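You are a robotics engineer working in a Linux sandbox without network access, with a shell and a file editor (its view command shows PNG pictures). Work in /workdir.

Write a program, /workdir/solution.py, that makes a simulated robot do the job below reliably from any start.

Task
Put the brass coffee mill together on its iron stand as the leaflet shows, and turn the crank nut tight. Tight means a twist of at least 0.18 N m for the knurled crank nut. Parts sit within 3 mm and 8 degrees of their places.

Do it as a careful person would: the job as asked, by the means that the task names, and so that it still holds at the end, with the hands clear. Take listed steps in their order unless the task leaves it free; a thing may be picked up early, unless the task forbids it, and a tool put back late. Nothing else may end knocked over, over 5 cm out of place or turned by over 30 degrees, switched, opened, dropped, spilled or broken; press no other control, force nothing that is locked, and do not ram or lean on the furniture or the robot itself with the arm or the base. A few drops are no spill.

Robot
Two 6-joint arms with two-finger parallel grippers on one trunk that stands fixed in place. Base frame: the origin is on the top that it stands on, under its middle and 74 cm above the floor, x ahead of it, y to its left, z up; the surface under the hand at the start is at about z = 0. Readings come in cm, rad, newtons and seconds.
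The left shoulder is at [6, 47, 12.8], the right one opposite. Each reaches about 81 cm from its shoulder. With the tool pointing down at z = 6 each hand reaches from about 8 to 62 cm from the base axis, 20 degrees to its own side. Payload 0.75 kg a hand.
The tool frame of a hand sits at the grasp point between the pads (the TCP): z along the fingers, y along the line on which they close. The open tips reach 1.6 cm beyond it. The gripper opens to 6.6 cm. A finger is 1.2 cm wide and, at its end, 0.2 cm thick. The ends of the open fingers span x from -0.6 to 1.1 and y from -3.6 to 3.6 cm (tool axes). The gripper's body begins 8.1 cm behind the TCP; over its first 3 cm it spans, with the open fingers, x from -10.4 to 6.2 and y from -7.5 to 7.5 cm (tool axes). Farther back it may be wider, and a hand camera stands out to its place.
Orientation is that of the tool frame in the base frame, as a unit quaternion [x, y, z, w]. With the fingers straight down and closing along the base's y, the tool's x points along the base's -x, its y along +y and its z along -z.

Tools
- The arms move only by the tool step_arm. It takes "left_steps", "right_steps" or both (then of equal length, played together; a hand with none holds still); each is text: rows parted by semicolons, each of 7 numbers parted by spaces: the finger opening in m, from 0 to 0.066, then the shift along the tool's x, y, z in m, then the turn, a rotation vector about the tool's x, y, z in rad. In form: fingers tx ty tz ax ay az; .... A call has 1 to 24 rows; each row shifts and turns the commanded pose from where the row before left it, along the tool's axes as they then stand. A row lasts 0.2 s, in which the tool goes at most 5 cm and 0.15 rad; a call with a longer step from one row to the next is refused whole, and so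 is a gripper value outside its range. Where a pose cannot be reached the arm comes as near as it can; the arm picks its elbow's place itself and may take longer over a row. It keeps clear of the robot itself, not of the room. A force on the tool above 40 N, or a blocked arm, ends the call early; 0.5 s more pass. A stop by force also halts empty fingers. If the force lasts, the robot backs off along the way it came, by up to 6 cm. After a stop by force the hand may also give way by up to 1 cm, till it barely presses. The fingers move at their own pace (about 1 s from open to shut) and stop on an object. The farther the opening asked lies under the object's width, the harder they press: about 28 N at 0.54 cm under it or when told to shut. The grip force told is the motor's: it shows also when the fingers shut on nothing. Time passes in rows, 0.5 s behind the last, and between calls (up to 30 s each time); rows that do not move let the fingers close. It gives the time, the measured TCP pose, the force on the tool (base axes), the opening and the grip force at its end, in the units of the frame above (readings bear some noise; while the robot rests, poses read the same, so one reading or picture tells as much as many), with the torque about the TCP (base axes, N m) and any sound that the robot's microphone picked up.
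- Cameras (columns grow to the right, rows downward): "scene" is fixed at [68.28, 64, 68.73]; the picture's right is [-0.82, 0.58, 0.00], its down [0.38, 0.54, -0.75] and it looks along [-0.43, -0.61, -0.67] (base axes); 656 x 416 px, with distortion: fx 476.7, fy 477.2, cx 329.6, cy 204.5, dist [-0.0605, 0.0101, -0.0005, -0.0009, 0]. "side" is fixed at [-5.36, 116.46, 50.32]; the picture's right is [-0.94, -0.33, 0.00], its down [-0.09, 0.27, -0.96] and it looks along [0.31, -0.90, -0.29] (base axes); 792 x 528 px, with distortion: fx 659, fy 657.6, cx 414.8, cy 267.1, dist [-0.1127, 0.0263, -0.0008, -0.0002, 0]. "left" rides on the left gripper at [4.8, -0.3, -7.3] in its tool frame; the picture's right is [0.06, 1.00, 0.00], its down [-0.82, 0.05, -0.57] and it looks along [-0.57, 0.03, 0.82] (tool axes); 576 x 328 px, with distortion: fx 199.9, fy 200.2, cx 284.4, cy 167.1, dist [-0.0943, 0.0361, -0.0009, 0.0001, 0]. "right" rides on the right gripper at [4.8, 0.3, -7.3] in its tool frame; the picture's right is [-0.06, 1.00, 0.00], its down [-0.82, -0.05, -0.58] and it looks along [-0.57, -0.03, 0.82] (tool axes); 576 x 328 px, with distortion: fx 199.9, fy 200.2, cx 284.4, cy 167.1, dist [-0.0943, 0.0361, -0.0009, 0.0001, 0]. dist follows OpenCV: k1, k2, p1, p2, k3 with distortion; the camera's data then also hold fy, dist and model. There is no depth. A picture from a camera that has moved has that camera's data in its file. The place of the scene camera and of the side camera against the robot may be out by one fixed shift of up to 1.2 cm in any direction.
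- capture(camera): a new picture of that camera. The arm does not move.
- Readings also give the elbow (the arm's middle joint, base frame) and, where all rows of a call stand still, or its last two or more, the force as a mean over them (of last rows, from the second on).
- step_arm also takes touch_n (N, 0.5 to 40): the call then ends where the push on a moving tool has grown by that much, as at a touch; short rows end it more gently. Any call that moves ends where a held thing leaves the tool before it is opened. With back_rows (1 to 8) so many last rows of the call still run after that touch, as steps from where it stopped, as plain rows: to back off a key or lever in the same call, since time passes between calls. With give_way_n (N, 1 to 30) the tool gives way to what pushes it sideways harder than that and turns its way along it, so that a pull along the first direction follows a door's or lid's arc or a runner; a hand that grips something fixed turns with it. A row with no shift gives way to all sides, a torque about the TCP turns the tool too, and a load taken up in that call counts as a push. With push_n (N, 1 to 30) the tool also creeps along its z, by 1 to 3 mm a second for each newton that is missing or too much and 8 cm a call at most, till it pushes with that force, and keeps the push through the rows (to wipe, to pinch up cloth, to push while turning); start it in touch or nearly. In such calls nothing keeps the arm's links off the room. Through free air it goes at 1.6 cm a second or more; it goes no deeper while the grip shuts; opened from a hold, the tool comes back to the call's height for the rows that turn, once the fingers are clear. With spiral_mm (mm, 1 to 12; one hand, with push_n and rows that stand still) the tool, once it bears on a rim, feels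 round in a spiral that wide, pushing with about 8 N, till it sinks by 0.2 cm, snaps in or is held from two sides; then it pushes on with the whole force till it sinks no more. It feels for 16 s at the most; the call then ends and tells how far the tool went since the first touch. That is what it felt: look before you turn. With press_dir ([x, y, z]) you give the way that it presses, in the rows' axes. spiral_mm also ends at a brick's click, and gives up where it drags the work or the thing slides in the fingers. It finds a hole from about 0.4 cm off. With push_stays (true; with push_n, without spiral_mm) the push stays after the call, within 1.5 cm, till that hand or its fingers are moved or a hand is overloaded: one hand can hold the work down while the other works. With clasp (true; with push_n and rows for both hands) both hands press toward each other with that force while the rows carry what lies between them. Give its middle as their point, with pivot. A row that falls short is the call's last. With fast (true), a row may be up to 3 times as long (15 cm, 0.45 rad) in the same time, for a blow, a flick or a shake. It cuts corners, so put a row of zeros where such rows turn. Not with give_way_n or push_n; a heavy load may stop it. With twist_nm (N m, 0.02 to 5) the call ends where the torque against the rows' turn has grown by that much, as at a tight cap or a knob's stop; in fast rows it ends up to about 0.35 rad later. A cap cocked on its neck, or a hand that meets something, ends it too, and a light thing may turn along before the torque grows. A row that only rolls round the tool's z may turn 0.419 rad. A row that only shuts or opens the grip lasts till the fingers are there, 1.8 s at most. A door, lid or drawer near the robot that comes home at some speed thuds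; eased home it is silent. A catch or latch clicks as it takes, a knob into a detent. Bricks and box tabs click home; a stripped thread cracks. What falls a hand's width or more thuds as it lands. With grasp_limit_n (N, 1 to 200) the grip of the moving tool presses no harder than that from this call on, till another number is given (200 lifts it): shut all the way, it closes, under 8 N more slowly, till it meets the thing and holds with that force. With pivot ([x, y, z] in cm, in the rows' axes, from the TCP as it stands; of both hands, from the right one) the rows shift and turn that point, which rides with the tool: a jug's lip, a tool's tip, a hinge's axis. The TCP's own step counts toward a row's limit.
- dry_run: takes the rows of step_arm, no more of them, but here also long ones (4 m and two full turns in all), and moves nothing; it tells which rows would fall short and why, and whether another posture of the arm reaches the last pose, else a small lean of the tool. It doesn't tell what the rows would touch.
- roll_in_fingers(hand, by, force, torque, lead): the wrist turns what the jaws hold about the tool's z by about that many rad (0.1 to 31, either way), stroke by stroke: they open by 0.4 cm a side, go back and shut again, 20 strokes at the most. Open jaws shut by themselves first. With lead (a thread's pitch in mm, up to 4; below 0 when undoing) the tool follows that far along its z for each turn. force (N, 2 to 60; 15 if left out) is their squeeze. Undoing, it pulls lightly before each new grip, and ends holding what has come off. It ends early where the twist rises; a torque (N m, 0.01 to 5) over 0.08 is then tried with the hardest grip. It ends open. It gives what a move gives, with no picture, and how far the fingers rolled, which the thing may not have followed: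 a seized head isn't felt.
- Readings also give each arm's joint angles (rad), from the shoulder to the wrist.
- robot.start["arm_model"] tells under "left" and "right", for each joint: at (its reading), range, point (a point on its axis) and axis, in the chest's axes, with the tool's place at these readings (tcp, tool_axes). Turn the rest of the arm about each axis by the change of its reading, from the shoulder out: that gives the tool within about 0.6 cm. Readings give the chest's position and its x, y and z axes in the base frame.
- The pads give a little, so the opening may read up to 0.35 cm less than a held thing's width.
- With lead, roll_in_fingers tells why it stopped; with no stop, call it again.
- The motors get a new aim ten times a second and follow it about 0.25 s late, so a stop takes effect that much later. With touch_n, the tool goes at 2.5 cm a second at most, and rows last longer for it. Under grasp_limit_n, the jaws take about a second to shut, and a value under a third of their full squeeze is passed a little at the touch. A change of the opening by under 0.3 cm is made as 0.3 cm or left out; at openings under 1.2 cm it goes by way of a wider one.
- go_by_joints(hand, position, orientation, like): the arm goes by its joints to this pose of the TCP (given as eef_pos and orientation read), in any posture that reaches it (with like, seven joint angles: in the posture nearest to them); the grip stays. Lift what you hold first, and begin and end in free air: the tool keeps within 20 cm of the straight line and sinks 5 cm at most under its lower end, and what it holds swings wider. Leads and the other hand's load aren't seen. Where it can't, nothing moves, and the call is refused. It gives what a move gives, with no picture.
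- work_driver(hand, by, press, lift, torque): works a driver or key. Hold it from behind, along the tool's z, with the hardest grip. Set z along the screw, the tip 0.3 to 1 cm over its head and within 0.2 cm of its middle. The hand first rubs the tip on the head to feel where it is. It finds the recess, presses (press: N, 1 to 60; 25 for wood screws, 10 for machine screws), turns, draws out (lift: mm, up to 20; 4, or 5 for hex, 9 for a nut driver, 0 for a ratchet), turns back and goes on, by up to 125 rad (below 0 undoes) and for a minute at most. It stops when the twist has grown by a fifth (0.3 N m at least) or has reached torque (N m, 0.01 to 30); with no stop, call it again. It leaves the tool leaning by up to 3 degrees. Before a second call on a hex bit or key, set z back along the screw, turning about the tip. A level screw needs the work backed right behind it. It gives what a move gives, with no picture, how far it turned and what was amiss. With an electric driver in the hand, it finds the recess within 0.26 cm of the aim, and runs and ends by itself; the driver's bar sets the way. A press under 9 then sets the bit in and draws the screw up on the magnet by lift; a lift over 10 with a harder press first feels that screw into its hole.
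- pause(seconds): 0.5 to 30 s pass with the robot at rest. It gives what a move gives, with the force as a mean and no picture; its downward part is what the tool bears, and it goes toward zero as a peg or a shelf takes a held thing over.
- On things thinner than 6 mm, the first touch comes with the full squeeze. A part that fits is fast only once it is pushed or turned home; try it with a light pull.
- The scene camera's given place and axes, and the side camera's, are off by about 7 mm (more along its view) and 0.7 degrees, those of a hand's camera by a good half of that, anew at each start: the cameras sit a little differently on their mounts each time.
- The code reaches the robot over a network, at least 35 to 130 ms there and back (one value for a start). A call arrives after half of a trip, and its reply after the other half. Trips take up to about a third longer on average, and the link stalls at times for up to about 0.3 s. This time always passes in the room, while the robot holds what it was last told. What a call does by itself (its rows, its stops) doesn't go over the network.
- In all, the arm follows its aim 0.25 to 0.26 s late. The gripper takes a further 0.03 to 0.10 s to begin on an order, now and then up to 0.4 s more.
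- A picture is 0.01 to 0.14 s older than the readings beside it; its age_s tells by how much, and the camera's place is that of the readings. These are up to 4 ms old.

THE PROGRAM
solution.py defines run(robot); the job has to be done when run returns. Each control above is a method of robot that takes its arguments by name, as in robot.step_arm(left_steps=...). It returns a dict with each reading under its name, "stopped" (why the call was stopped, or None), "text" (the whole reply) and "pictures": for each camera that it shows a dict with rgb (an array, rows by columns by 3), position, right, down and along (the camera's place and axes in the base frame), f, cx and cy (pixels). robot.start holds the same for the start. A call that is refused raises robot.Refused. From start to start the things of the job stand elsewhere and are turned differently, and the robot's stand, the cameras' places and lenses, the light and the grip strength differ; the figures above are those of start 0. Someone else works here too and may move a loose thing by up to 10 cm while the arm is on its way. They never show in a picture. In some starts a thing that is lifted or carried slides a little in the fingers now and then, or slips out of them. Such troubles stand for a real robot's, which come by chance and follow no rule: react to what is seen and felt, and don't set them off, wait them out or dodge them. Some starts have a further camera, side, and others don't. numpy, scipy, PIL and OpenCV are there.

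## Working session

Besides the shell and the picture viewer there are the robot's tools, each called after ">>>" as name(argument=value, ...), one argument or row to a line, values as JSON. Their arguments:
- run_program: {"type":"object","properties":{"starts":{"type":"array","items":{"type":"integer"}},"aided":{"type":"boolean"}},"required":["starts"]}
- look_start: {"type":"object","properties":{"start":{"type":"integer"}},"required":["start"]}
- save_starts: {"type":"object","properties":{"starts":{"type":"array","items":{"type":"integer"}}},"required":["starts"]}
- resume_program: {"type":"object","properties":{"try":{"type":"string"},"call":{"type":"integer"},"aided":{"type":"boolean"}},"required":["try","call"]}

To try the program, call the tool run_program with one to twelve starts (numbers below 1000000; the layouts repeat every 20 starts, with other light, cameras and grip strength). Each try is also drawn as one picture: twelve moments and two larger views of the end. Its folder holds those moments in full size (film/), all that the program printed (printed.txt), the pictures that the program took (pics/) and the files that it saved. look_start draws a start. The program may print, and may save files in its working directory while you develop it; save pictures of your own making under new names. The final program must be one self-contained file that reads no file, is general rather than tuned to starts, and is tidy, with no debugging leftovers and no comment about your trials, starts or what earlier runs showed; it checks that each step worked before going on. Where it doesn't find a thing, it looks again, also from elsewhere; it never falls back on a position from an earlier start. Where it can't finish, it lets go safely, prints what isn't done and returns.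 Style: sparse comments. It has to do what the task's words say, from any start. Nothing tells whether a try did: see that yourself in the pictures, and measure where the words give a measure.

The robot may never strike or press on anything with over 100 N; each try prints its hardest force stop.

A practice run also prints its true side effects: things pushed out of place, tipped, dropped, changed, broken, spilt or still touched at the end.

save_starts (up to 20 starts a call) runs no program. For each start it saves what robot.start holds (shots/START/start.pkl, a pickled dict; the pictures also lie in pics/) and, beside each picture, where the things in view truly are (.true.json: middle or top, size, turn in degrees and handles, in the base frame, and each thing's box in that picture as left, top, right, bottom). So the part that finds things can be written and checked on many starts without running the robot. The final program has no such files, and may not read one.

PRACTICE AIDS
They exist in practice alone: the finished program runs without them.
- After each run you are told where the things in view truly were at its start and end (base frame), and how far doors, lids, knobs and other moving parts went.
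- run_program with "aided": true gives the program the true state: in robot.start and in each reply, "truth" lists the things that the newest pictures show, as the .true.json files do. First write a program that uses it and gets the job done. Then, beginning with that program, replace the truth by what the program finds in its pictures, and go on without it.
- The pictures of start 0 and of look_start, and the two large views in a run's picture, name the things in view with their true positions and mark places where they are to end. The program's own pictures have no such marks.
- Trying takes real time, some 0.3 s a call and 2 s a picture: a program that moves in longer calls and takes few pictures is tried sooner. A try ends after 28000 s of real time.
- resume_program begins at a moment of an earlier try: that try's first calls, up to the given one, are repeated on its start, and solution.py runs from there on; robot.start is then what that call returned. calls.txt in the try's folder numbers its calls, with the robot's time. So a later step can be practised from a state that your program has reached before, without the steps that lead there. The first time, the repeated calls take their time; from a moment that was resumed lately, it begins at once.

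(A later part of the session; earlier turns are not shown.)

```bash
cd /workdir && sed -n 520,1000p solution.py
```

```text
        return 0.0
    eye, shape, back = view.T[:3, 3], SHAPES[name], inv(found.T)
    uv = view.project(apply(found.T, shape.edges(apply(back, eye), 60)[0]))
    grid = np.dstack(np.meshgrid(*np.linspace(uv.min(0), uv.max(0), 20).T)).reshape(-1, 2)
    inside = grid[np.isfinite(shape.first_hit(apply(back, eye), apply(back, eye + view.rays(grid))))]
    shown = view.shows(inside) if len(inside) else np.zeros(1, bool)
    if shown.mean() < 0.4:
        return 0.0
    rgb = view.at(view.img, inside[shown])
    colour, dark = np.median(tint(rgb)), np.clip((105 - rgb[:, 2]) / 40, 0, 1).mean()
    factors = [shown.mean() / 0.4 - 1, (0.4 - colour if name in IRON else colour - 0.2) / 0.1,
               dark / (0.25 if name == 'spindle' else 0.85 if name == 'stand' else 0.5) * 2 - 1]
    return (found.score - 0.4) * np.prod(np.clip(factors, 0, 1))


def evidence(view, name, found):
    """What speaks for one pose of a part against its others. The barrel's tulips have their stems at its foot."""
    weight = found.seen * max(0, found.score - (0.2 if name == 'cup' else 0.4))
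    if name == 'barrel':
        eye = apply(inv(found.T), view.T[:3, 3])
        arc = 2.55 * np.array([level(np.arctan2(eye[1], eye[0]) + a) for a in np.linspace(-0.9, 0.9, 40)])
        uv = view.project(apply(found.T, arc + np.outer((1.55, 1.8, 2.05, 4.95, 5.2, 5.45), UP)[:, None]))
        light = np.log(view.at(view.img, uv)[..., 0] + 10)
        rough = np.abs(light[:, 4:] + light[:, :-4] - 2 * light[:, 2:-2]).reshape(2, -1).mean(1)
        weight *= 1 + 0.5 * (view.shows(uv).mean() > 0.9) * (rough[0] - rough[1]) / rough.sum()
    return weight


def standing_guesses(view, name, uv):
    """Poses in which the named part could stand at this pixel: level, or slanting off the board's edge."""
    radius, heights = BLOBS[name]
    ways = circle(24)
    for height in heights:
        foot = on_plane(view, uv, BOARD_TOP + height) - height * UP
        if name == 'crank':
            bars = view.project(foot + 0.2 * UP - ways[:, None] * np.linspace(2.5, 7.5, 8)[:, None])
            for i in np.argsort(view.at(view.img, bars)[..., 2].mean(1))[:2]:
                yield pose(foot - 7.27 * ways[i], rot_z(np.arctan2(ways[i, 1], ways[i, 0])))
            continue
        white = whiteness(view, foot + ways * (radius + 2))
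        yield pose(on_plane(view, uv, height + BOARD_TOP * (white.mean() > -0.2)) - height * UP)
        if name != 'spindle' and (white > 0.5).sum() > 2 and (white < -0.5).sum() > 4:
            R = rot(np.cross(unit((white - white.mean()) @ ways), UP) * min(0.42, 1.2 / radius))
            yield pose(on_plane(view, uv, height + 0.8) - height * R[:, 2], R)


def ridge(view, line):
    """How much darker the picture is along these points than on both sides of them."""
    across = np.outer((-1.3, -0.35, 0, 0.35, 1.3), unit(np.cross(line[-1] - line[0], UP)))
    blue = view.at(view.img, view.project(line[:, None] + across))[..., 2]
    return np.clip(blue[:, ::4].min(1) - blue[:, 1:4].min(1), 0, 50).mean()


def toppled_guesses(view, name, uv):
    """Poses in which the named part could lie at this pixel after a fall."""
    floor = BOARD_TOP * (whiteness(view, on_plane(view, uv, 2) + 4 * circle(24)).mean() > -0.2)
    for angle in FALLEN[name].angles:
        T = pose(R=rot((angle * DEG, 0, 0))) @ pose(-blob_middle(name))
        middle = on_plane(view, uv, floor - SHAPES[name].lowest(T))
        count = 72 if name in SHAFTS else 1 if angle == 180 else 12
        poses = [pose(middle, rot_z(2 * np.pi * k / count)) @ T for k in range(count)]
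        if name in SHAFTS:
            marks = np.array([ridge(view, apply(T, SHAFTS[name])) for T in poses])
            marks *= (marks >= np.roll(marks, 1)) & (marks >= np.roll(marks, -1))
            poses = [poses[k] for k in np.argsort(-marks)[:2]]
        yield from poses


def blob_middle(name):
    return np.array((0, 0, 1.8) if name == 'spindle' else FALLEN[name].handle)


def guess_spread(view, name, T):
    ray = unit(T[:3, 3] - view.T[:3, 3])
    lean = 0.05 + 0.15 * tilt(T) if not toppled(T) else 0.05 if name in SHAFTS else 0.15
    spread = np.diag([0.18 * BLOBS[name][0]] * 3 + [lean] * 2 + [turn_spread(name, 0.1)])
    spread[:3, :3] += np.outer(ray, ray)
    if toppled(T):
        spread[:3, 3:] = T[:3, :3] @ np.cross(blob_middle(name), spread[3:, 3:]).T
    return spread


def floors(view, name, T):
    """The lowest and highest that a part's foot can be here, going by what it is seen to lie on."""
    if toppled(T):
        return np.array([0, BOARD_TOP + 0.2]) + T[2, 3] - SHAPES[name].lowest(T)
    if name == 'spindle':
        return BOARD_TOP + 0.4, BOARD_TOP + 0.4
    white = whiteness(view, T[:3, 3] + circle(24) * (8.5 if name == 'crank' else BLOBS[name][0] + 1.2))
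    board, table = (white > 0.5).sum(), (white < -0.5).sum()
    if board > 11 and table < 3:
        return BOARD_TOP, BOARD_TOP
    return (0.0, 0.0) if table > 15 and board == 0 else (0.0, BOARD_TOP + 0.4)


class Sighting:
    """A part's pose relative to the camera of one picture."""

    def __init__(self, view, name, found):
        self.arm, self.q, self.name, self.seen = view.arm, view.q, name, inv(view.T) @ found.T
        self.picture = id(view.q)
        self.likeness, self.floors = likeness(view, name, found), floors(view, name, found.T)
        blur = np.linalg.inv(found.info / 4 + 1e-3 * np.eye(6))
        self.info = np.linalg.inv(blur + np.diag([0.12, 0.12, 0.12, 0.009, 0.009, 0.009]) ** 2)
        self.height_doubt = min(np.sqrt(blur[2, 2]), 1.0)

    @property
    def T(self):
        return self.arm.camera(self.q) @ self.seen


def detect(view, names, fallen=()):
    """Sightings of the named parts at the dark blobs of a picture; the fallen ones may lie any way up."""
    found, view.T = [], view.arm.camera(view.q)
    for radius in sorted({BLOBS[name][0] for name in names}):
        for uv in dark_blobs(view, radius):
            inside = on_plane(view, uv, 2.2) + radius * np.vstack([0.25 * circle(6), 0.6 * circle(10)])
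            greyest, yellowest = np.percentile(tint(view.at(view.img, view.project(inside))), (25, 75))
            for name in names:
                coloured = greyest < 0.45 if name in IRON else yellowest > 0.2 or name == 'crank'
                if BLOBS[name][0] != radius or not coloured:
                    continue
                for T in [*standing_guesses(view, name, uv), *(toppled_guesses(view, name, uv) if name in fallen else ())]:
                    match = fit(view, SHAPES[name], T, guess_spread(view, name, T), tries=600)
                    if match.score > 0.45:
                        found.append(Sighting(view, name, match))
    return [sighting for sighting in found if sighting.likeness > 0.03]


def turn_spread(name, angle):
    return angle if name == 'crank' else 1e-3


# ---------------------------------------------------------------- arm

UPPER, FORE, HAND, KINK = 30.594, 30.0, 19.97, 0.1974
Q_LOW = np.array([-2.9, -1.6, 0.5, -2.0, 0.3, -2.9])
Q_HIGH = np.array([2.9, 1.17, 2.75, 2.0, 2.12, 2.9])
SLACK = np.array([5, 9, 7, 1.5, 1, 2.5]) * 1e-3  # how far friction lets each joint trail
# Doubt about the joints' zeros, their sag under gravity and the turn of the camera on its mount.
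FLAW_SD = np.array([0.02, 0.02, 0.025, 0.05, 0.04, 0.05, 0.02, 0.02, 0.015, 0.008, 0.008, 0.008])


def chain(shoulder, q):
    """The tool's pose, and a point and the direction of each joint's axis."""
    A = rot_z(q[0])
    F = A @ rot_y(q[1] + q[2])
    G = F @ rot_z(q[3])
    R = G @ rot_y(q[4]) @ rot_z(q[5])
    elbow = shoulder + A @ rot_y(q[1] + KINK)[:, 2] * UPPER
    wrist = elbow + F[:, 2] * FORE
    return (pose(wrist + R[:, 2] * HAND, R), np.array([shoulder, shoulder, elbow, wrist, wrist, wrist]),
            np.array([UP, A[:, 1], A[:, 1], F[:, 2], G[:, 1], R[:, 2]]))


def solve(shoulder, T):
    """Joint angles for a tool pose, elbow up; the arm is stretched out where the pose is too far."""
    w = T[:3, 3] - T[:3, 2] * HAND - shoulder
    d = np.clip(norm(w), 2.0, UPPER + FORE)
    turn, slope = np.arctan2(w[1], w[0]), np.arctan2(np.hypot(w[0], w[1]), w[2])
    a = slope - np.arccos(min(1, (UPPER ** 2 + d * d - FORE ** 2) / (2 * UPPER * d)))
    b = slope + np.arccos(min(1, (FORE ** 2 + d * d - UPPER ** 2) / (2 * FORE * d)))
    M = (rot_z(turn) @ rot_y(b)).T @ T[:3, :3]
    return np.array([turn, a - KINK, b - a + KINK, np.arctan2(M[1, 2], M[0, 2]),
                     np.arccos(np.clip(M[2, 2], -1, 1)), np.arctan2(M[2, 1], -M[2, 0])])


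def flaw_basis(q):
    """How the joints' true angles depend on the arm's flaws."""
    B = np.eye(6, 9)
    B[1, 6] = (UPPER * np.sin(q[1] + KINK) + FORE * np.sin(q[1] + q[2])) / 50
    B[2, 7] = np.sin(q[1] + q[2])
    B[4, 8] = np.sin(q[1] + q[2] + q[4])
    return B


def strain(q):
    """How awkward a posture is; infinite beyond the joints' ranges."""
    if ((q < Q_LOW) | (q > Q_HIGH)).any():
        return np.inf
    return (10 * max(0, 0.8 - q[2]) + 6 * max(0, 0.55 - q[4]) + 6 * max(0, q[4] - 1.95) + 6 * max(0, q[2] - 2.5)
            + 0.6 * q[3] ** 2 + 0.3 * q[5] ** 2)


class Arm:
    def __init__(self, robot, side):
        self.robot, self.side, self.other = robot, side, None
        self.part, self.hold, self.grip_width = None, None, 0.0
        start = robot.start
        self.shoulder = np.array(start['arm_model'][side]['point'][1]) + start['chest position']
        self.flaws = np.zeros(12)
        self.read(start)
        self.aim, self.lag, self.way = self.q.copy(), np.zeros(6), np.zeros(6)
        self.opening = min(self.width, 6.6)
        self.view = View(start['pictures'][side])
        self.mount = self.given_mount = inv(self.reading) @ self.view.T

    def read(self, reply):
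        self.reply = reply
        R = Rotation.from_quat(reply[self.side + '_orientation']).as_matrix()
        self.reading = pose(reply[self.side + '_eef_pos'], R)
        self.q = solve(self.shoulder, self.reading)
        self.width = reply[self.side + '_width']

    def true_chain(self, q):
        return chain(self.shoulder, q + flaw_basis(q) @ self.flaws[:9])

    @property
    def tool(self):
        return self.true_chain(self.q)[0]

    def camera(self, q):
        """The camera's pose, turned on its mount about the grasp point, where the fingers fix it."""
        return self.true_chain(q)[0] @ pose(R=rot(self.flaws[9:])) @ self.mount

    def jacobian(self, q, point):
        _, points, axes = self.true_chain(q)
        return np.vstack([np.cross(axes, point - points).T, axes.T])

    def joints(self, T):
        true = solve(self.shoulder, T)
        q = true - flaw_basis(true) @ self.flaws[:9]
        return true - flaw_basis(q) @ self.flaws[:9]

    def nearest(self, T):
        """Joint angles for this pose, drawn in towards the shoulder as far as the reach demands."""
        inward = -level(self.azimuth(T[:3, 3]))
        for k in range(40):
            q = self.joints(pose(inward * k * 0.5) @ T)
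            if q[2] > 0.65:
                break
        return np.clip(q, Q_LOW + 0.02, Q_HIGH - 0.02)

    def azimuth(self, point):
        return float(np.arctan2(point[1] - self.shoulder[1], point[0] - self.shoulder[0]))

    def over(self, point, lean, turn=0.0):
        return pose(point, attitude(self.azimuth(point) + turn * DEG, lean * DEG))

    def at_side(self, x, y, z, lean):
        return self.over(np.array([x, y * np.sign(self.shoulder[1]), z]), lean)

    @property
    def shape(self):
        return gripper(round(self.width if self.part else self.opening, 1))

    def skin(self, q):
        """Points on the hand, on what it holds and under the forearm."""
        T, joints, _ = self.true_chain(q)
        held = [apply(T @ self.hold, BULK[self.part].skin)] if self.part else []
        return np.vstack([apply(T, self.shape.skin), np.linspace(joints[2], joints[3], 8) - 4 * UP, *held])

    def play(self, aims, **options):
        """Sends the arm through these joint aims, one row each; says whether it ran through."""
        rows = []
        for aim in aims:
            a, b = (chain(self.shoulder, q)[0] for q in (self.aim, aim))
            step = inv(a) @ b
            turn = rotvec(step[:3, :3])
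            n = int(max(norm(step[:3, 3]) / 4.8, norm(turn) / 0.145) / (3 if options.get('fast') else 1)) + 1
            for i in range(n):
                rows.append(np.r_[self.opening / 100, rot(-turn * i / n) @ step[:3, 3] / n / 100, turn / n])
            self.aim = np.array(aim)
        for k in range(0, len(rows), 24):
            text = '; '.join(' '.join('%.7f' % v for v in row) for row in rows[k:k + 24])
            before = self.tool
            self.read(self.robot.step_arm(**{self.side + '_steps': text}, **options))
            self.other.read(self.reply)
            self.other.lag = self.other.aim - self.other.q
            if self.reply['stopped']:
                self.resync()
                self.other.resync()
            if self.part and self.width < self.grip_width - 0.7:
                name, self.part = self.part, None
                raise Lost(name, (before[:3, 3] + self.tool[:3, 3]) / 2, True)
            if self.reply['stopped']:
                return False
        return True

    def resync(self):
        self.aim, self.lag, self.way = self.q.copy(), np.zeros(6), np.zeros(6)

    def follow(self, path, **options):
        """Moves through these joint angles, leading each joint by as much as it trails."""
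        aims, last = [], self.q
        for q in path:
            way = np.where(np.abs(q - last) > 6e-4, np.sign(q - last), self.way)
            self.lag = self.lag + (way - self.way) * SLACK
            self.way, last = way, q
            aims.append(q + self.lag)
        if not self.play(aims, **options):
            return False
        if np.abs(self.aim - self.q - self.lag).max() > 0.07:
            self.play([self.q + self.lag])
            self.resync()
            return False
        self.lag = self.aim - self.q
        return True

    def ease(self, lag):
        """Takes the strain off an arm that is held up; lag is how it trailed when it was free."""
        self.lag = lag
        self.follow([self.q])

    def line(self, T, step=2.0):
        """Joint angles along the straight way to T."""
        now = self.tool
        d = np.r_[T[:3, 3] - now[:3, 3], rotvec(T[:3, :3] @ now[:3, :3].T)]
        n = int(max(norm(d[:3]) / step, norm(d[3:]) / (0.04 * step))) + 1
        return [self.joints(nudged(now, d * (i + 1) / n)) for i in range(n)]

    def wrist_step(self, q, point, shift):
        """The change of the light wrist joints that shifts a point of the tool sideways."""
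        J = self.jacobian(q, apply(self.true_chain(q)[0], point))[[0, 1, 5], 3:]
        return np.r_[0, 0, 0, np.linalg.solve(J.T @ J + 1e-3 * np.eye(3), J.T @ np.r_[shift[:2], 0])]

    def settle(self, T, point, within, height, askew=1.5 * DEG):
        """Brings a point of the tool to where it lies in the pose T. Joints stick and slip, so it gets less strict."""
        if np.abs(self.lag).max() > 0.07:
            self.resync()
        lag = self.lag
        for slack in np.linspace(1, 2.5, 12):
            if np.abs(self.lag - lag)[:5].max() > 0.05:
                return self.ease(lag)
            now = self.tool
            miss = apply(T, point) - apply(now, point)
            skew = norm(rotvec(T[:3, :3] @ now[:3, :3].T))
            if abs(miss[2]) > height * slack or norm(miss[:2]) > 0.4 or skew > askew * slack:
                self.follow(self.line(T, min(1.5, 0.1 + norm(miss) / 2.5 + 5 * skew)))
            elif norm(miss[:2]) > within * slack:
                self.follow([self.q + self.wrist_step(self.q, point, 0.9 * miss)])
            else:
                break

    def lower(self, point, depth, mouth=None):
        """Takes a point of the tool down, this deep or until it is held up; returns how deep it got.

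        It passes the mouth of an opening by the shoulder alone, since every joint that moves adds scatter."""
        top, gone, owed, lag = apply(self.tool, point), 0.0, -0.6, self.lag
        line = top if mouth is None else mouth
        while gone < depth - 0.08 and owed < 0.7:
            here = apply(self.tool, point)
            step = np.clip(depth - gone, 0.15, 1.4 if 1.0 < gone < depth - 1.6 else 0.35)
            if mouth is not None and here[2] > mouth[2] - 0.25:
                arc = self.jacobian(self.q, here)[:3, 1]
                if here[2] > mouth[2] + 0.15:
                    shift = mouth + arc * (here[2] - mouth[2]) / arc[2] - here
                    self.settle(pose(shift) @ self.tool, point, 0.04, 0.5)
                    lag = self.lag
                q = self.q + [0, -step / arc[2], 0, 0, 0, 0]
            else:
                q = self.joints(raised(self.tool, -step))
                q = q + self.wrist_step(q, point, 0.8 * (line - here))
            before = top[2] - apply(self.tool, point)[2]
            free = self.follow([(self.q + q) / 2, q])
            gone = top[2] - apply(self.tool, point)[2]
            if not free:
                return gone
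            owed += step - (gone - before)
            if gone - before > 0.7 * step:
                owed, lag = 0.0, self.lag
        if owed > 0.3:
            self.ease(lag)
        return gone

    def push(self, force):
        """Presses straight down for a moment and comes up again."""
        clear = self.tool[2, 3] + 0.5
        self.play([self.aim] * 10, push_n=force, press_dir=(self.reading[:3, :3].T @ -UP).tolist())
        for rise in (force / 7 + 1, 2, 2, 0):
            self.resync()
            if rise and self.tool[2, 3] < clear:
                self.play([self.nearest(raised(self.tool, rise * share)) for share in (0.33, 0.67, 1)])

    @property
    def twist(self):
        """The torque that the last joint puts into a clockwise turn, its own friction included."""
        return -float(np.dot(self.reply[self.side + '_wrist_torque'], self.reading[:3, 2]))

    def jaws(self, opening, **options):
        self.opening = float(np.clip(opening, 0, 6.6))
        return self.play([self.aim], **options)

    def let_go(self, opening):
        self.part = None
        self.jaws(opening)
        self.follow([self.nearest(backed(self.tool, d)) for d in (1, 2, 3, 4)])

    def back_off(self):
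        if self.opening < 6.6:
            self.let_go(self.opening if self.opening or self.width < 0.5 else self.width + 1.6)

    def look(self):
        view = View(self.robot.capture(camera=self.side)['pictures'][self.side])
        q = solve(self.shoulder, view.T @ inv(self.given_mount))
        self.q, self.lag = q, self.lag + self.q - q
        view.arm, view.q, view.T = self, q.copy(), self.camera(q)
        view.mask_fingers(self.tool, self.width)
        self.view = view
        return view

    def find_mount(self, views):
        for view in views:
            view.T = self.mount
        self.mount = pose(-find_fingers(views, self.width)) @ self.mount


# ---------------------------------------------------------------- map

def footprint(name, T):
    """Discs (x, y, radius) that cover a part as seen from above."""
    radius, height = SIZE[name]
    if name == 'crank':
        ends = (0, 0, 0), (7.27, 0, 0)
    else:
        ends = (min(radius, height / 2) * UP, max(height - radius, height / 2) * UP)
    return np.c_[apply(T, np.linspace(*ends, 6))[:, :2], np.full(6, radius)]


def gap(a, b):
    return float((np.linalg.norm(a[:, None, :2] - b[:, :2], axis=2) - a[:, 2:] - b[:, 2]).min())


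class Spot:
    """Where a part rests, with the sightings that say so."""

    def __init__(self, name, T, sightings=(), support=1.0):
        self.name, self.T, self.sightings, self.support = name, T, sightings, support

    @property
    def floor(self):
        known = [s.floors[0] for s in self.sightings if s.floors[0] == s.floors[1]]
        return known[0] if known and np.ptp(known) == 0 and 3 * len(known) >= len(self.sightings) else None


class Map:
    """Tells which part lies where, and learns the flaws of both arms from the same sightings."""

    def __init__(self, arms):
        self.arms, self.sightings, self.spots, self.past = arms, [], {}, []

    def candidates(self, name, doubt):
        """The likeliest spots of a part: where sightings at a possible height agree between pictures."""
        sightings = [s for s in self.sightings if s.name == name]
        if not sightings:
            return []
        T = np.array([s.T for s in sightings])
        z, (low, high) = T[:, 2, 3], np.array([s.floors for s in sightings]).T
        worth = np.array([s.likeness for s in sightings]) / FULL_LIKENESS[name]
        worth *= np.exp(-0.5 * ((z - np.clip(z, low, high)) / np.hypot(doubt, [s.height_doubt for s in sightings])) ** 2)
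        ends = np.hstack([T[:, :3, 3], 1.5 * T[:, :3, 2], 3 * T[:, :3, 0] * (name == 'crank')])
        near = np.linalg.norm(ends[:, None] - ends, axis=2) < 1 + 2 * doubt
        spots = []
        for i in np.flatnonzero(worth > 0.4):
            best = {sightings[j].picture: j for j in np.argsort(worth) if near[i, j] and worth[j] > 0.3}
            chosen = sorted(best.values(), key=lambda j: -worth[j])
            support = worth[chosen] @ (0.5 ** np.arange(1, len(chosen) + 1))
            good = [sightings[j] for j in chosen if worth[j] > 0.6 * worth[chosen[0]]]
            spots.append(Spot(name, good[0].T, good, support))
        spots.sort(key=lambda spot: -spot.support)
        kept = []
        for spot in spots:
            if all(norm(spot.T[:3, 3] - other.T[:3, 3]) > 2.5 for other in kept):
                kept.append(spot)
        return kept[:4]

    def identify(self, names, doubt=0.4):
        """Chooses a spot for as many of these parts as it can, no two in one place."""
        choices = [[]]
        for name in names:
            options = [(spot, footprint(name, spot.T)) for spot in self.candidates(name, doubt)]
            choices += [chosen + [option] for chosen in choices for option in options
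                        if all(gap(option[1], taken) > -1 for _, taken in chosen)]
            choices = sorted(choices, key=lambda chosen: -sum(spot.support for spot, _ in chosen))[:60]
        self.spots = {name: spot for name, spot in self.spots.items() if name not in names}
        self.spots.update({spot.name: spot for spot, _ in choices[0]})
        self.adjust()

    def support(self, name):
        return self.spots[name].support if name in self.spots else 0.0
```

```bash
cd /workdir && sed -n 1000,1530p solution.py
```

```text
    def vacate(self, name):
        """Forgets that anything lies at a part's spot, keeping what it taught about the arms."""
        if name in self.spots:
            spot = self.spots.pop(name)
            self.past.append(spot)
            area = footprint(name, spot.T)
            self.sightings = [s for s in self.sightings if gap(footprint(s.name, s.T), area) > -1]

    def adjust(self):
        spots = [spot for spot in [*self.spots.values(), *self.past] if spot.support > 0.5 and spot.sightings]
        size = 24 + 6 * len(spots)
        for _ in range(3):
            H, g = np.eye(size) * 1e-3, np.zeros(size)
            H[:24, :24] += np.diag(np.tile(FLAW_SD, 2) ** -2)
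            g[:24] -= np.concatenate([arm.flaws / FLAW_SD ** 2 for arm in self.arms])
            for k, spot in enumerate(spots):
                own = 24 + 6 * k + np.arange(6)
                H[own[3:], own[3:]] += 10
                for s in spot.sightings:
                    T, tool = s.T, s.arm.true_chain(s.q)[0]
                    miss = np.r_[spot.T[:3, 3] - T[:3, 3], np.cross(T[:3, 2], spot.T[:3, 2])]
                    unturned = np.eye(6)
                    unturned[3:, 3:] -= np.outer(T[:3, 2], T[:3, 2])
                    mount = np.vstack([np.cross(tool[:3, :3].T, T[:3, 3] - tool[:3, 3]).T, tool[:3, :3]])
                    J = unturned @ np.hstack([s.arm.jacobian(s.q, T[:3, 3]) @ flaw_basis(s.q), mount, -np.eye(6)])
                    index = np.r_[12 * self.arms.index(s.arm) + np.arange(12), own]
                    W = s.info / (1 + miss @ s.info @ miss / 12)
                    H[np.ix_(index, index)] += J.T @ W @ J
                    g[index] += J.T @ W @ miss
                if spot.floor is not None:
                    weight = np.array([0.03, 0.002, 0.002]) ** -2
                    H[own[2:5], own[2:5]] += weight
                    g[own[2:5]] += weight * np.r_[spot.floor - spot.T[2, 3], np.cross(spot.T[:3, 2], UP)[:2]]
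            d = np.linalg.solve(H, g)
            for i, arm in enumerate(self.arms):
                arm.flaws = arm.flaws + d[12 * i:12 * i + 12]
            for k, spot in enumerate(spots):
                spot.T = nudged(spot.T, d[24 + 6 * k:][:6])


# ---------------------------------------------------------------- room

MARGIN = 2.5
POLE = Shape(Drum(5, 6), Drum(2.5, 80))
HOLDER = Shape(Drum(1.9, 1.0))


def find_board(views):
    """The board's pose, from its near edge and its ends; behind it stands the leaflet, which is white too."""
    P = table_grid(0.5, BOARD_TOP)
    seen = [steeply_seen(view, P) for view in views]
    white = (sum(whiteness(view, P) * s for view, s in zip(views, seen)) / (sum(seen) + 0.3)).astype(np.float32)
    X, Y = np.meshgrid(np.arange(-22, 22.1, 0.5), np.arange(-38, 38.1, 0.5))
    best = (-np.inf, None)
    for yaw in np.arange(-12, 13) * DEG:
        x, y = X * np.cos(yaw) + Y * np.sin(yaw), Y * np.cos(yaw) - X * np.sin(yaw)
        beyond = outside(-15 - x, np.abs(y) - 30)
        pattern = -beyond * np.exp(-beyond ** 2 / 5) * np.clip(14 - x, 0, 1)
        match = cv2.filter2D(white, -1, pattern.astype(np.float32), borderType=cv2.BORDER_CONSTANT)
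        if match.max() > best[0]:
            best = (match.max(), pose(P.reshape(-1, 3)[match.argmax()] * [1, 1, 0], rot_z(yaw)))
    return best[1]


class Room:
    """What the hands have to keep clear of, and ways around it."""

    def __init__(self, arms):
        self.arms, self.map, self.board, self.holder = arms, Map(arms), None, None
        self.stack = {'stand': np.eye(4)}
        arms[0].other, arms[1].other = arms[1], arms[0]

    @property
    def stand(self):
        return pose(self.map.spots['stand'].T[:3, 3])

    @property
    def nearer(self):
        """The arm whose shoulder is nearer to the stand."""
        return min(self.arms, key=lambda arm: norm(arm.shoulder - self.stand[:3, 3]))

    @property
    def loose(self):
        """The stand, and the parts that are neither on it nor in a hand."""
        return ['stand'] + [name for name in SHAPES if name not in [*self.stack, *(arm.part for arm in self.arms)]]

    def things(self):
        things = {name: spot.T for name, spot in self.map.spots.items()}
        if 'stand' in things:
            things.update({name: self.stand @ T for name, T in self.stack.items()})
        return things

    def above_floor(self, P):
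        x, y, z = apply(inv(self.board), P).T
        return np.minimum(z, outside(np.abs(x) - 15, np.abs(y) - 30, z - BOARD_TOP))

    def surfaced(self, T, eye):
        """A pose that was seen too deep in the board or the table, drawn back towards the camera."""
        sunk = max(0, -self.above_floor(T[None, :3, 3])[0] - 0.05)
        ray = eye - T[:3, 3]
        return pose(ray * sunk / ray[2]) @ T

    def distance(self, P, without=()):
        """How far points are from the leaflet, the camera pole, the spindle's holder and the parts."""
        x, y, z = apply(inv(self.board), P).T
        d = np.minimum(outside(0.891 * (16 - x) + 0.454 * z, np.abs(y) - 25, z - 26.5), POLE.distance(np.eye(4), P))
        if self.holder is not None:
            d = np.minimum(d, HOLDER.distance(self.holder, P))
        for name, T in self.things().items():
            low = P[:, 2] < T[2, 3] + SIZE[name][1] + 6
            if name not in without and low.any():
                d[low] = np.minimum(d[low], BULK[name].distance(T, P[low]))
        return d

    def from_arm(self, arm, q, P):
        T, joints, _ = arm.true_chain(q)
        d = np.min([np.linalg.norm(P - c, axis=1) for c in np.linspace(joints[2], joints[3], 7)], 0) - 4.5
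        near = np.linalg.norm(P - apply(T, (0, 0, -10)), axis=1) < 21
        if near.any():
            d[near] = np.minimum(d[near], arm.shape.distance(T, P[near]))
            if arm.part:
                d[near] = np.minimum(d[near], BULK[arm.part].distance(T @ arm.hold, P[near]))
        return d

    def clearance(self, arm, path):
        """The room that an arm has at each posture of a path."""
        P, other = np.vstack([arm.skin(q) for q in path]), arm.other
        d = np.min([self.distance(P), self.above_floor(P), self.from_arm(other, other.q, P) - 1], 0)
        return d.reshape(len(path), -1).min(1)

    def route(self, arm, goal, pulls):
        """The best of a number of ways to a posture, each by two points in the air, and how much room it lacks.

        pulls tell how the hand may draw back while it rises: how far, on what bearing, and first (1) or last (2)."""
        def travel(a, b):
            return np.linalg.norm(arm.skin(a)[::20] - arm.skin(b)[::20], axis=1).max()

        def between(a, b):
            return list(np.linspace(a, b, int(travel(a, b) / 2.4) + 2)[1:])

        def crowding(path):
            return 6 * (np.maximum(MARGIN - self.clearance(arm, path), 0) ** 2).sum()

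        def ways_out(q):
            T = arm.true_chain(q)[0]
            yield 0.0, [q]
            for lift, (pull, bearing, delay) in itertools.product((4, 9, 15, 22), pulls):
                shares, back = np.linspace(0, 1, int(np.hypot(lift, pull) / 2.2) + 2)[1:], -level(q[0] + bearing * DEG)
                path = [q] + [arm.nearest(pose(s ** (3 - delay) * lift * UP + s ** delay * pull * back) @ T)
                              for s in shares]
                yield np.hypot(lift, pull) + crowding(path[1:]), path

        ways = [(a + b + travel(out[-1], back[-1]), out, back)
                for (a, out), (b, back) in itertools.product(ways_out(arm.q), ways_out(goal))]
        best = (np.inf, None)
        for cost, out, back in sorted(ways, key=lambda way: way[0]):
            if cost < best[0]:
                middle = between(out[-1], back[-1])
                best = min(best, (cost + crowding(middle), out[1:] + middle + back[-2::-1]), key=lambda way: way[0])
        room = self.clearance(arm, [arm.q] + best[1])
        return best[1], min(room[0], room[-1], 1.5) - room.min(), room.min()

    def free_way(self, arm, goal):
        usual = [(0, 0, 2), (12, 0, 2)]
        for pulls in (usual, usual + list(itertools.product((6, 12), range(-120, 121, 40), (1, 2)))):
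            path, lack, room = self.route(arm, goal, pulls)
            if lack < 0.25:
                return path
        return path if lack < 0.5 or room > 0.3 else None

    def go(self, arm, T, make_way=True):
        """Takes a hand to a pose, or as near as it reaches; the other hand makes way if it has to."""
        goal = arm.nearest(T) if strain(arm.joints(T)) == np.inf else arm.joints(T)
        path = self.free_way(arm, goal)
        if path is None and make_way:
            self.park(arm.other, False)
            path = self.free_way(arm, goal)
        if path is None:
            raise Trouble('there is no free way for the %s hand' % arm.side)
        if not arm.follow(path):
            raise Trouble('the %s hand was stopped on its way' % arm.side)

    def park(self, arm, make_way=True):
        self.go(arm, arm.at_side(20, 36, 26, 0), make_way)


# ---------------------------------------------------------------- gauging a fit

def best_fit(view, shape, T, spread, good=0.5, **options):
    """Fits a shape, and tries again more widely while the fit is poor."""
    found = fit(view, shape, T, np.array(spread), **options)
    for wider in (1.0, 2.0, 3.0):
        if found.score < good:
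            again = fit(view, shape, T, np.array(spread) * wider, **options)
            found = again if again.score > found.score + 0.02 * wider else found
    return found


def spread_of(name, shift, lean, rise=None):
    return [shift, shift, shift if rise is None else rise, lean, lean, turn_spread(name, max(lean, shift / 5))]


def about(T, point):
    """Takes a small motion about a point to the same motion about the origin of T."""
    A = np.eye(6)
    A[:3, 3:] = np.cross(np.eye(3), point - T[:3, 3])
    return A


def motion(A, B, point):
    """The small motion about a point that takes pose A to pose B."""
    w = rotvec(B[:3, :3] @ A[:3, :3].T)
    return np.r_[B[:3, 3] - A[:3, 3] + np.cross(w, point - A[:3, 3]), w]


def tower_shape(stack):
    return Shape(*[solid.moved(T[2, 3]) for name, T in stack.items() if name != 'crank'
                   for solid in SHAPES[name].solids])


class Gauge:
    """Measures a part against the one it goes onto, with the cameras of both hands.

    One camera is sure across its view and unsure along it, so the two make up for each other."""

    def __init__(self, room, arm, name):
        self.room, self.arm, self.name = room, arm, name
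        self.towers = {eye: room.stand for eye in room.arms}
        self.doubt, self.score = 0.5, 0.0

    def fits(self, eye, part, mate):
        """The tower, the mate and the part in one camera's picture."""
        view, stack, arm = eye.look(), self.room.stack, self.arm
        shift = pose(self.towers[eye][:3, 3] - self.towers[arm][:3, 3])
        hand = [] if eye is arm else [(arm.shape, shift @ arm.tool)]
        tower = best_fit(view, tower_shape(stack), self.towers[eye], spread_of('stand', self.doubt, 0.01, 0.25), 0.42,
                         others=hand + [(SHAPES[self.name], shift @ part)])
        if tower.score > 0.36:
            self.towers[eye] = tower.T
        high = (0, 0, part[2, 3] - self.towers[arm][2, 3])
        part = pose(apply(self.towers[eye], high) - apply(self.towers[arm], high)) @ part if hand else part
        places = {name: self.towers[eye] @ T for name, T in stack.items()}
        around = [(SHAPES[name], T) for name, T in places.items() if name != mate and abs(T[2, 3] - part[2, 3]) < 9]
        own = best_fit(view, SHAPES[self.name], part, spread_of(self.name, 0.2 if hand else 0.12, 0.04), 0.42,
                       others=hand + around + [(SHAPES[mate], places[mate])], held=bool(eye.part))
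        under = fit(view, SHAPES[mate], places[mate], np.array(spread_of(mate, 0.07, 0.02)),
                    others=hand + around + [(SHAPES[self.name], own.T)])
        return view, (tower, under, own)

    def __call__(self, part, mate, height):
        """The part's pose, and the point on the mate's axis at this height over the stand's foot."""
        stack, pictures = self.room.stack, []
        for eye in (self.arm, self.arm.other):
            pictures.append(self.fits(eye, part, mate))
            if eye is self.arm and pictures[0][1][2].score > 0.4:
                part = pictures[0][1][2].T
        scores = np.array([[found.score for found in fits] for _, fits in pictures])
        if scores[:, 0].max() < 0.36:
            raise Lost('stand', self.room.stand[:3, 3])
        self.doubt, self.score = 0.25, scores[:, 2].max()
        tower = self.towers[self.arm]
        poses, point = [tower, tower @ stack[mate], part], apply(tower, (0, 0, height))
        select = np.eye(24).reshape(4, 6, 24)
        play = (0.25, 0.03) if mate == 'spindle' and 'bearing' not in stack else (0.12, 0.015)
        droop = 4 if mate == 'crank' else 1
        priors = [(select[0], np.r_[0, 0, 0, np.cross(tower[:3, 2], UP)], [0.6] * 3 + [0.012] * 3),
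                  (select[1] - select[0], np.zeros(6), spread_of(mate, play[0], play[1] * droop, 0.1)),
                  (select[2], np.zeros(6), spread_of(self.name, 0.4, 0.1)),
                  (select[3], np.zeros(6), [1.0] * 3 + [0.012] * 3)]
        seen = []
        for second, (view, fits) in enumerate(pictures):
            ray = point - view.T[:3, 3]
            noise = np.diag([0.025] * 3 + [0.006] * 3) ** 2
            noise[:3, :3] += 0.012 ** 2 * np.outer(ray, ray)
            for k, found in enumerate(fits):
                if found.score > 0.33:
                    A = about(found.T, point)
                    W = np.linalg.inv(np.linalg.inv(A.T @ found.info @ A / 3 + 1e-4 * np.eye(6)) + noise)
                    seen.append((select[k] + second * select[3], motion(poses[k], found.T, point), W))
        x, trust = np.zeros(24), np.ones(len(seen))
        for _ in range(4):
            terms = [(J, z, np.diag(np.array(sd) ** -2.0)) for J, z, sd in priors]
            terms += [(J, z, W * t) for (J, z, W), t in zip(seen, trust)]
            x = np.linalg.solve(sum(J.T @ W @ J for J, _, W in terms), sum(J.T @ W @ z for J, z, W in terms))
            trust = [1 / (1 + (z - J @ x) @ W @ (z - J @ x) / 12) for J, z, W in seen]
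        self.tower, under, part = (nudged(T, about(T, point) @ d) for T, d in zip(poses, x.reshape(4, 6)))
        target = apply(under, (0, 0, height - stack[mate][2, 3]))
        if mate != 'stand':
            now = inv(self.tower) @ under
            stack[mate] = pose([*now[:2, 3], stack[mate][2, 3]], now[:3, :3])
        if self.arm.part:
            self.arm.hold = inv(self.arm.tool) @ part
        return part, target


def stack_offsets(room, views):
    """How far each outer part of the finished mill lies from its place over the stand, going by side views."""
    places = {name: pose(T[2, 3] * UP) for name, T in room.stack.items() if name not in ('spindle', 'ring', 'crank')}
    size = 3 * len(places) + 6 * len(views)
    H, g = np.eye(size) / 0.2 ** 2, np.zeros(size)
    sums = np.kron(np.tri(len(places), size // 3), np.eye(3)).reshape(-1, 3, size)
    sums[:, :, :3] = 0
    for k, view in enumerate(views):
        tower = best_fit(view, tower_shape(room.stack), room.stand, spread_of('stand', 0.5, 0.01, 0.25), 0.42)
        if tower.score < 0.36:
            raise Trouble('the mill is not seen well')
        own = size - 6 * (k + 1) + np.arange(6)
        H[own, own] = np.repeat([1.0, 0.007], 3) ** -2
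        g[own[3:]] = np.cross(tower.T[:3, 2], UP) / 0.007 ** 2
        for name, total in zip(places, sums):
            T = tower.T @ places[name]
            found = fit(view, SHAPES[name], T, np.array(spread_of(name, 0.15, 0.008, 0.12)),
                        others=[(SHAPES[other], tower.T @ U) for other, U in places.items() if other != name])
            if found.score > 0.33:
                J = np.vstack([total, np.zeros((3, size))])
                J[:, own] = about(T, tower.T[:3, 3])
                noise = np.diag([0.02] * 3 + [0.002] * 3) ** 2
                W = np.linalg.inv(np.linalg.inv(found.info / 3 + 1e-4 * np.eye(6)) + noise)
                H, g = H + J.T @ W @ J, g + J.T @ W @ motion(T, found.T, T[:3, 3])
    return dict(zip(places, sums @ np.linalg.solve(H, g)))


# ---------------------------------------------------------------- finding things

SURE = 0.6


class Scout:
    """Looks over the table with the hands' cameras and keeps the map."""

    def __init__(self, room):
        self.room, self.map, self.lost, self.fallen = room, room.map, {}, set()

    def survey(self):
        arms, views = self.room.arms, []
        for arm in arms:
            arm.opening = 6.6
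            arm.follow(arm.line(arm.at_side(20, 36, 24, -10), 3))
        for arm in arms:
            for place in ((20, 36, 22, -10), (34, 28, 22, -10), (28, 12, 22, 0), (14, 20, 22, -5), (24, 22, 21, 22)):
                arm.follow(arm.line(arm.at_side(*place), 3))
                views.append(arm.look())
            arm.find_mount(views[-5:])
            arm.follow(arm.line(arm.at_side(20, 38, 26, 0), 3))
        for view in views:
            self.map.sightings += detect(view, list(SHAPES))
        for doubt in (2.5, 1.0):
            self.map.identify(['stand'], doubt)
        for doubt in (1.0, 0.6, 0.4, 0.4):
            self.map.identify(list(SHAPES), doubt)
        for view in views:
            view.T = view.arm.camera(view.q)
        self.room.board = find_board(views)
        self.search(list(SHAPES), views)

    def worth(self, view, P):
        """How well a picture shows each of these points: near, aslant, and not behind a tall part."""
        eye = view.T[:3, 3]
        far = np.linalg.norm(P - eye, axis=1)
        slant = np.arccos((eye[2] - P[:, 2]) / far) / DEG
        worth = view.shows(view.project(P)) * np.minimum(1, (24 / far) ** 2)
        for name, T in self.room.things().items():
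            if name in self.room.stack or name == 'barrel':
                radius, height = SIZE[name]
                block = Box(T[:3, 3] - (radius, radius, 0), T[:3, 3] + (radius, radius, height))
                worth *= (block.hits(eye, P - eye)[:, 0] > 1) | (block.distance(P) < 0)
        return worth * np.interp(slant, (5, 25, 52, 62), (0.2, 1, 1, 0))

    def search(self, names, views=()):
        """Looks from further places until these parts are found for sure."""
        views, grid = list(views), table_grid(3, 2.5).reshape(-1, 3)
        x, y, _ = apply(inv(self.room.board), grid).T
        likely = np.exp(-np.maximum(outside(np.abs(x) - 15, np.abs(y) - 30), 0) / 6) * (x < 17)
        for near in [self.lost[name] for name in names if name in self.lost]:
            likely = likely * 0.1 + np.exp(-(np.linalg.norm((grid - near)[:, :2], axis=1) / 13) ** 2) * (x < 17)
        for looks in range(14):
            doubtful = [name for name in names if self.map.support(name) < SURE - 0.02 * looks]
            if not doubtful:
                return
            if looks == 7:
                self.fallen.update(name for name in doubtful if name in FALLEN and self.map.support(name) < 0.3)
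            weak = [self.map.spots[name] for name in doubtful if name in self.map.spots]
            belief = np.clip([(spot.support - 0.15) / 0.35 for spot in weak], 0.1, 0.9)
            P = np.vstack([grid, *[apply(spot.T, UP) for spot in weak]])
            seen = sum((self.worth(view, P) for view in views), np.zeros(len(P)))
            unseen = likely * np.exp(-1.5 * seen[:len(grid)])
            interest = np.r_[unseen / unseen.sum() * (len(doubtful) - belief.sum()), belief * 0.6 ** seen[len(grid):]]
            views.append(self.go_and_see(P, interest, views).look())
            self.map.sightings += detect(views[-1], self.room.loose, self.fallen & set(names))
            self.map.identify(self.room.loose)

    def go_and_see(self, P, interest, views):
        """Sends a free hand to where it sees most of what is of interest."""
        room, options = self.room, []
        for arm in [arm for arm in room.arms if not arm.part]:
            view = copy.copy(arm.view)
            for x, y, z, turn in itertools.product(range(4, 45, 8), range(-36, 37, 8), (15, 22), (-50, 0, 50)):
                q = arm.joints(arm.over(np.array([x, y, z]), 5, turn))
                if strain(q) < 2:
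                    view.T = arm.camera(q)
                    fresh = min([1] + [norm(view.T[:3, 3] - old.T[:3, 3]) / 12 for old in views])
                    options.append((self.worth(view, P) @ interest * fresh, arm, q))
        return self.send(options, 4)

    def send(self, options, margin):
        """Takes a hand to the best of these postures that has room; options are worth, arm and joint angles."""
        room = self.room
        for worth, arm, q in sorted(options, key=lambda option: -option[0]):
            arm.opening = 6.6
            skin, other = arm.skin(q), arm.other
            if worth > -np.inf and min(room.distance(skin).min(), room.above_floor(skin).min()) > margin:
                if room.from_arm(other, other.q, skin).min() < 12:
                    room.park(other)
                room.go(arm, arm.true_chain(q)[0])
                return arm
        raise Trouble('there is no place to look from')

    def close_views(self, point):
        """Three pictures of a point from close by, from sides as different as the hands can reach."""
        views = []
        for _ in range(3):
            options, rays = [], [unit(view.T[:3, 3] - point) for view in views]
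            for arm, lean, turn, back in itertools.product(self.room.arms, (5, 20, 35), range(-90, 91, 30), (6, 9, 13)):
                q = arm.joints(backed(arm.over(point, lean, turn), back))
                fresh = min([1] + [norm(unit(arm.camera(q)[:3, 3] - point) - ray) for ray in rays])
                same = bool(views) and arm is views[-1].arm
                options.append((fresh + 0.3 * same - abs(lean - 20) / 200 - back / 20 - strain(q) / 12, arm, q))
            views.append(self.send(options, 2.2).look())
        return views

    def inspect(self, name):
        """Tells which way up a part lies that may have toppled."""
        middle, poses = blob_middle(name), [self.map.spots[name].T]
        point = apply(poses[0], middle)
        views = self.close_views(point)
        sightings = [s for view in views for s in detect(view, [name], [name]) if norm(apply(s.T, middle) - point) < 5]
        for s in sorted(sightings, key=lambda s: -s.likeness):
            for T in [s.T] + [s.T @ pose(SIZE[name][1] * UP, rot_y(np.pi))] * (name in ('cup', 'ring', 'barrel')):
                if len(poses) < 24 and all(norm((T - U)[:3, 2]) + norm((T - U)[:3, 3]) / 5 > 0.25 for U in poses):
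                    poses.append(T)
        around, verdicts = [(SHAPES[other], U) for other, U in self.room.things().items() if other != name], []
        for T in poses:
            spread = spread_of(name, 0.35, 0.02 if name in SHAFTS else 0.035)
            fits = [best_fit(view, SHAPES[name], T, spread, 0.5, others=around) for view in views]
            weight = sum(evidence(view, name, found) for view, found in zip(views, fits))
            verdicts.append((weight * (1 if toppled(T) else 1.1), max(fits, key=lambda found: found.score * found.seen)))
        found = max(verdicts, key=lambda verdict: verdict[0])[1]
        if found.score < 0.45:
            raise Lost(name, point)
        self.map.spots[name].T, self.map.spots[name].sightings = found.T, ()

    def sight(self, arm, name, T, shift, lean):
        """A part's pose from close by."""
        view = arm.look()
        around = [(SHAPES[other], U) for other, U in self.room.things().items()
                  if other != name and norm(U[:3, 3] - T[:3, 3]) < 14]
        found = best_fit(view, SHAPES[name], T, spread_of(name, shift, lean, 0.6 * shift), 0.58, others=around)
        if found.score < 0.45:
            raise Lost(name, T[:3, 3])
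        return self.room.surfaced(found.T, view.T[:3, 3])

    def watch(self, eye, height, busy):
        """Sends the free hand to look at the tower, clear of these postures of the other; says whether it could."""
        room, options = self.room, []
        arm, point = eye.other, apply(room.stand, height * UP)
        across = facing(arm.true_chain(busy[-1])[0])
        for far, lean, turn, above in itertools.product((11.5, 14.5, 18), (35, 45, 55), range(-30, 31, 15), (3, 7)):
            yaw = eye.azimuth(point) + turn * DEG
            q = eye.joints(pose(point - far * level(yaw) + above * UP, attitude(yaw, lean * DEG)))
            cost = strain(q) + 0.15 * far + 1.5 * abs(np.cos(yaw - across)) + 0.1 * above + 0.02 * abs(lean - 45)
            options.append((cost + min(1, 10 * norm(q - eye.q)), q))
        eye.opening = 6.6
        for cost, q in sorted(options, key=lambda option: option[0]):
            P = eye.skin(q)
            if (cost < np.inf and min(room.distance(P).min(), room.above_floor(P).min()) > MARGIN
                    and all(room.from_arm(arm, posture, P).min() > 4 for posture in [arm.q, *busy])):
                if norm(q - eye.q) > 0.06 or eye.width < 6:
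                    room.go(eye, eye.true_chain(q)[0], False)
                return True
        room.park(eye, False)
        return False

    def surround(self, height):
        """Sends both hands to look at the tower."""
        for eye in sorted(self.room.arms, key=lambda arm: norm((arm.tool - self.room.stand)[:2, 3])):
            self.watch(eye, height, [eye.other.q])

    def find_square(self):
        """The turn of the spindle's square, from close pictures that one hand takes from three sides."""
        arm = min(self.room.arms, key=lambda arm: norm((arm.tool - self.room.stand)[:2, 3]))
        top, yaws = apply(self.room.stand, 17.6 * UP), np.arange(0, 90, 5) * DEG
        square = Shape(Box((-0.34, -0.34, 0), (0.34, 0.34, 0.85), brass=False))
        thread = Lathe([(0, 0.85), (0.29, 0.85), (0.29, 1.55), (0.2, 1.7), (0, 1.7)], brass=False)
        crown = Shape(thread, SHAPES['bearing'].solids[1].moved(-3.2), SHAPES['cover'].solids[0].moved(-2.2))
        scores = np.zeros(len(yaws))
        for turn in (0, -28, 28):
            self.room.go(arm, arm.over(top + 2.5 * UP - level(arm.azimuth(top) + turn * DEG), 20, turn))
            view = arm.look()
            found = best_fit(view, crown, pose(top), spread_of('cover', 0.3, 0.01), others=[(square, pose(top))])
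            top = found.T[:3, 3] if found.score > 0.45 else top
            scores += [fit(view, square, pose(top, rot_z(yaw)), np.array([0.03, 0.03, 0.05, 0.003, 0.003, 0.02]),
                           others=[(Shape(thread), pose(top))], tries=300).score for yaw in yaws]
        scores = sum(weight * np.roll(scores, k) for k, weight in zip(range(-2, 3), (1, 2, 3, 2, 1)))
        return yaws[scores.argmax()]


# ---------------------------------------------------------------- building the mill

def opening_for(width):
    return min(6.6, round(width + 2.0, 1))


class Step:
    """How a part is held and where it goes; heights are those of its foot over the stand's.

    gates lists what it has to be threaded onto: the mate, the height at which they meet, and the aim's allowance."""

    def __init__(self, seat, gates, grip_height, leans, width):
        self.seat, self.gates, self.grip_height, self.leans, self.width = seat, gates, grip_height, leans, width
        self.opening = opening_for(width)
        self.hover = gates[0][1] + 2.5
        self.watch_height = 8.0 if seat < 10 else 18.0


TIP = 19.3
NUT_DOWN = 18.4
STEPS = {
    'cup': Step(1.4, [('stand', 3.6, 0.25)], 3.4, (20, 10, 30, 40), 5.1),
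    'housing': Step(5.4, [('cup', 6.2, 0.25)], 1.8, (20, 10, 30, 40), 5.1),
    'spindle': Step(5.6, [('housing', 6.6, 0.2)], 5.5, (32, 40, 50, 56), 1.0),
```

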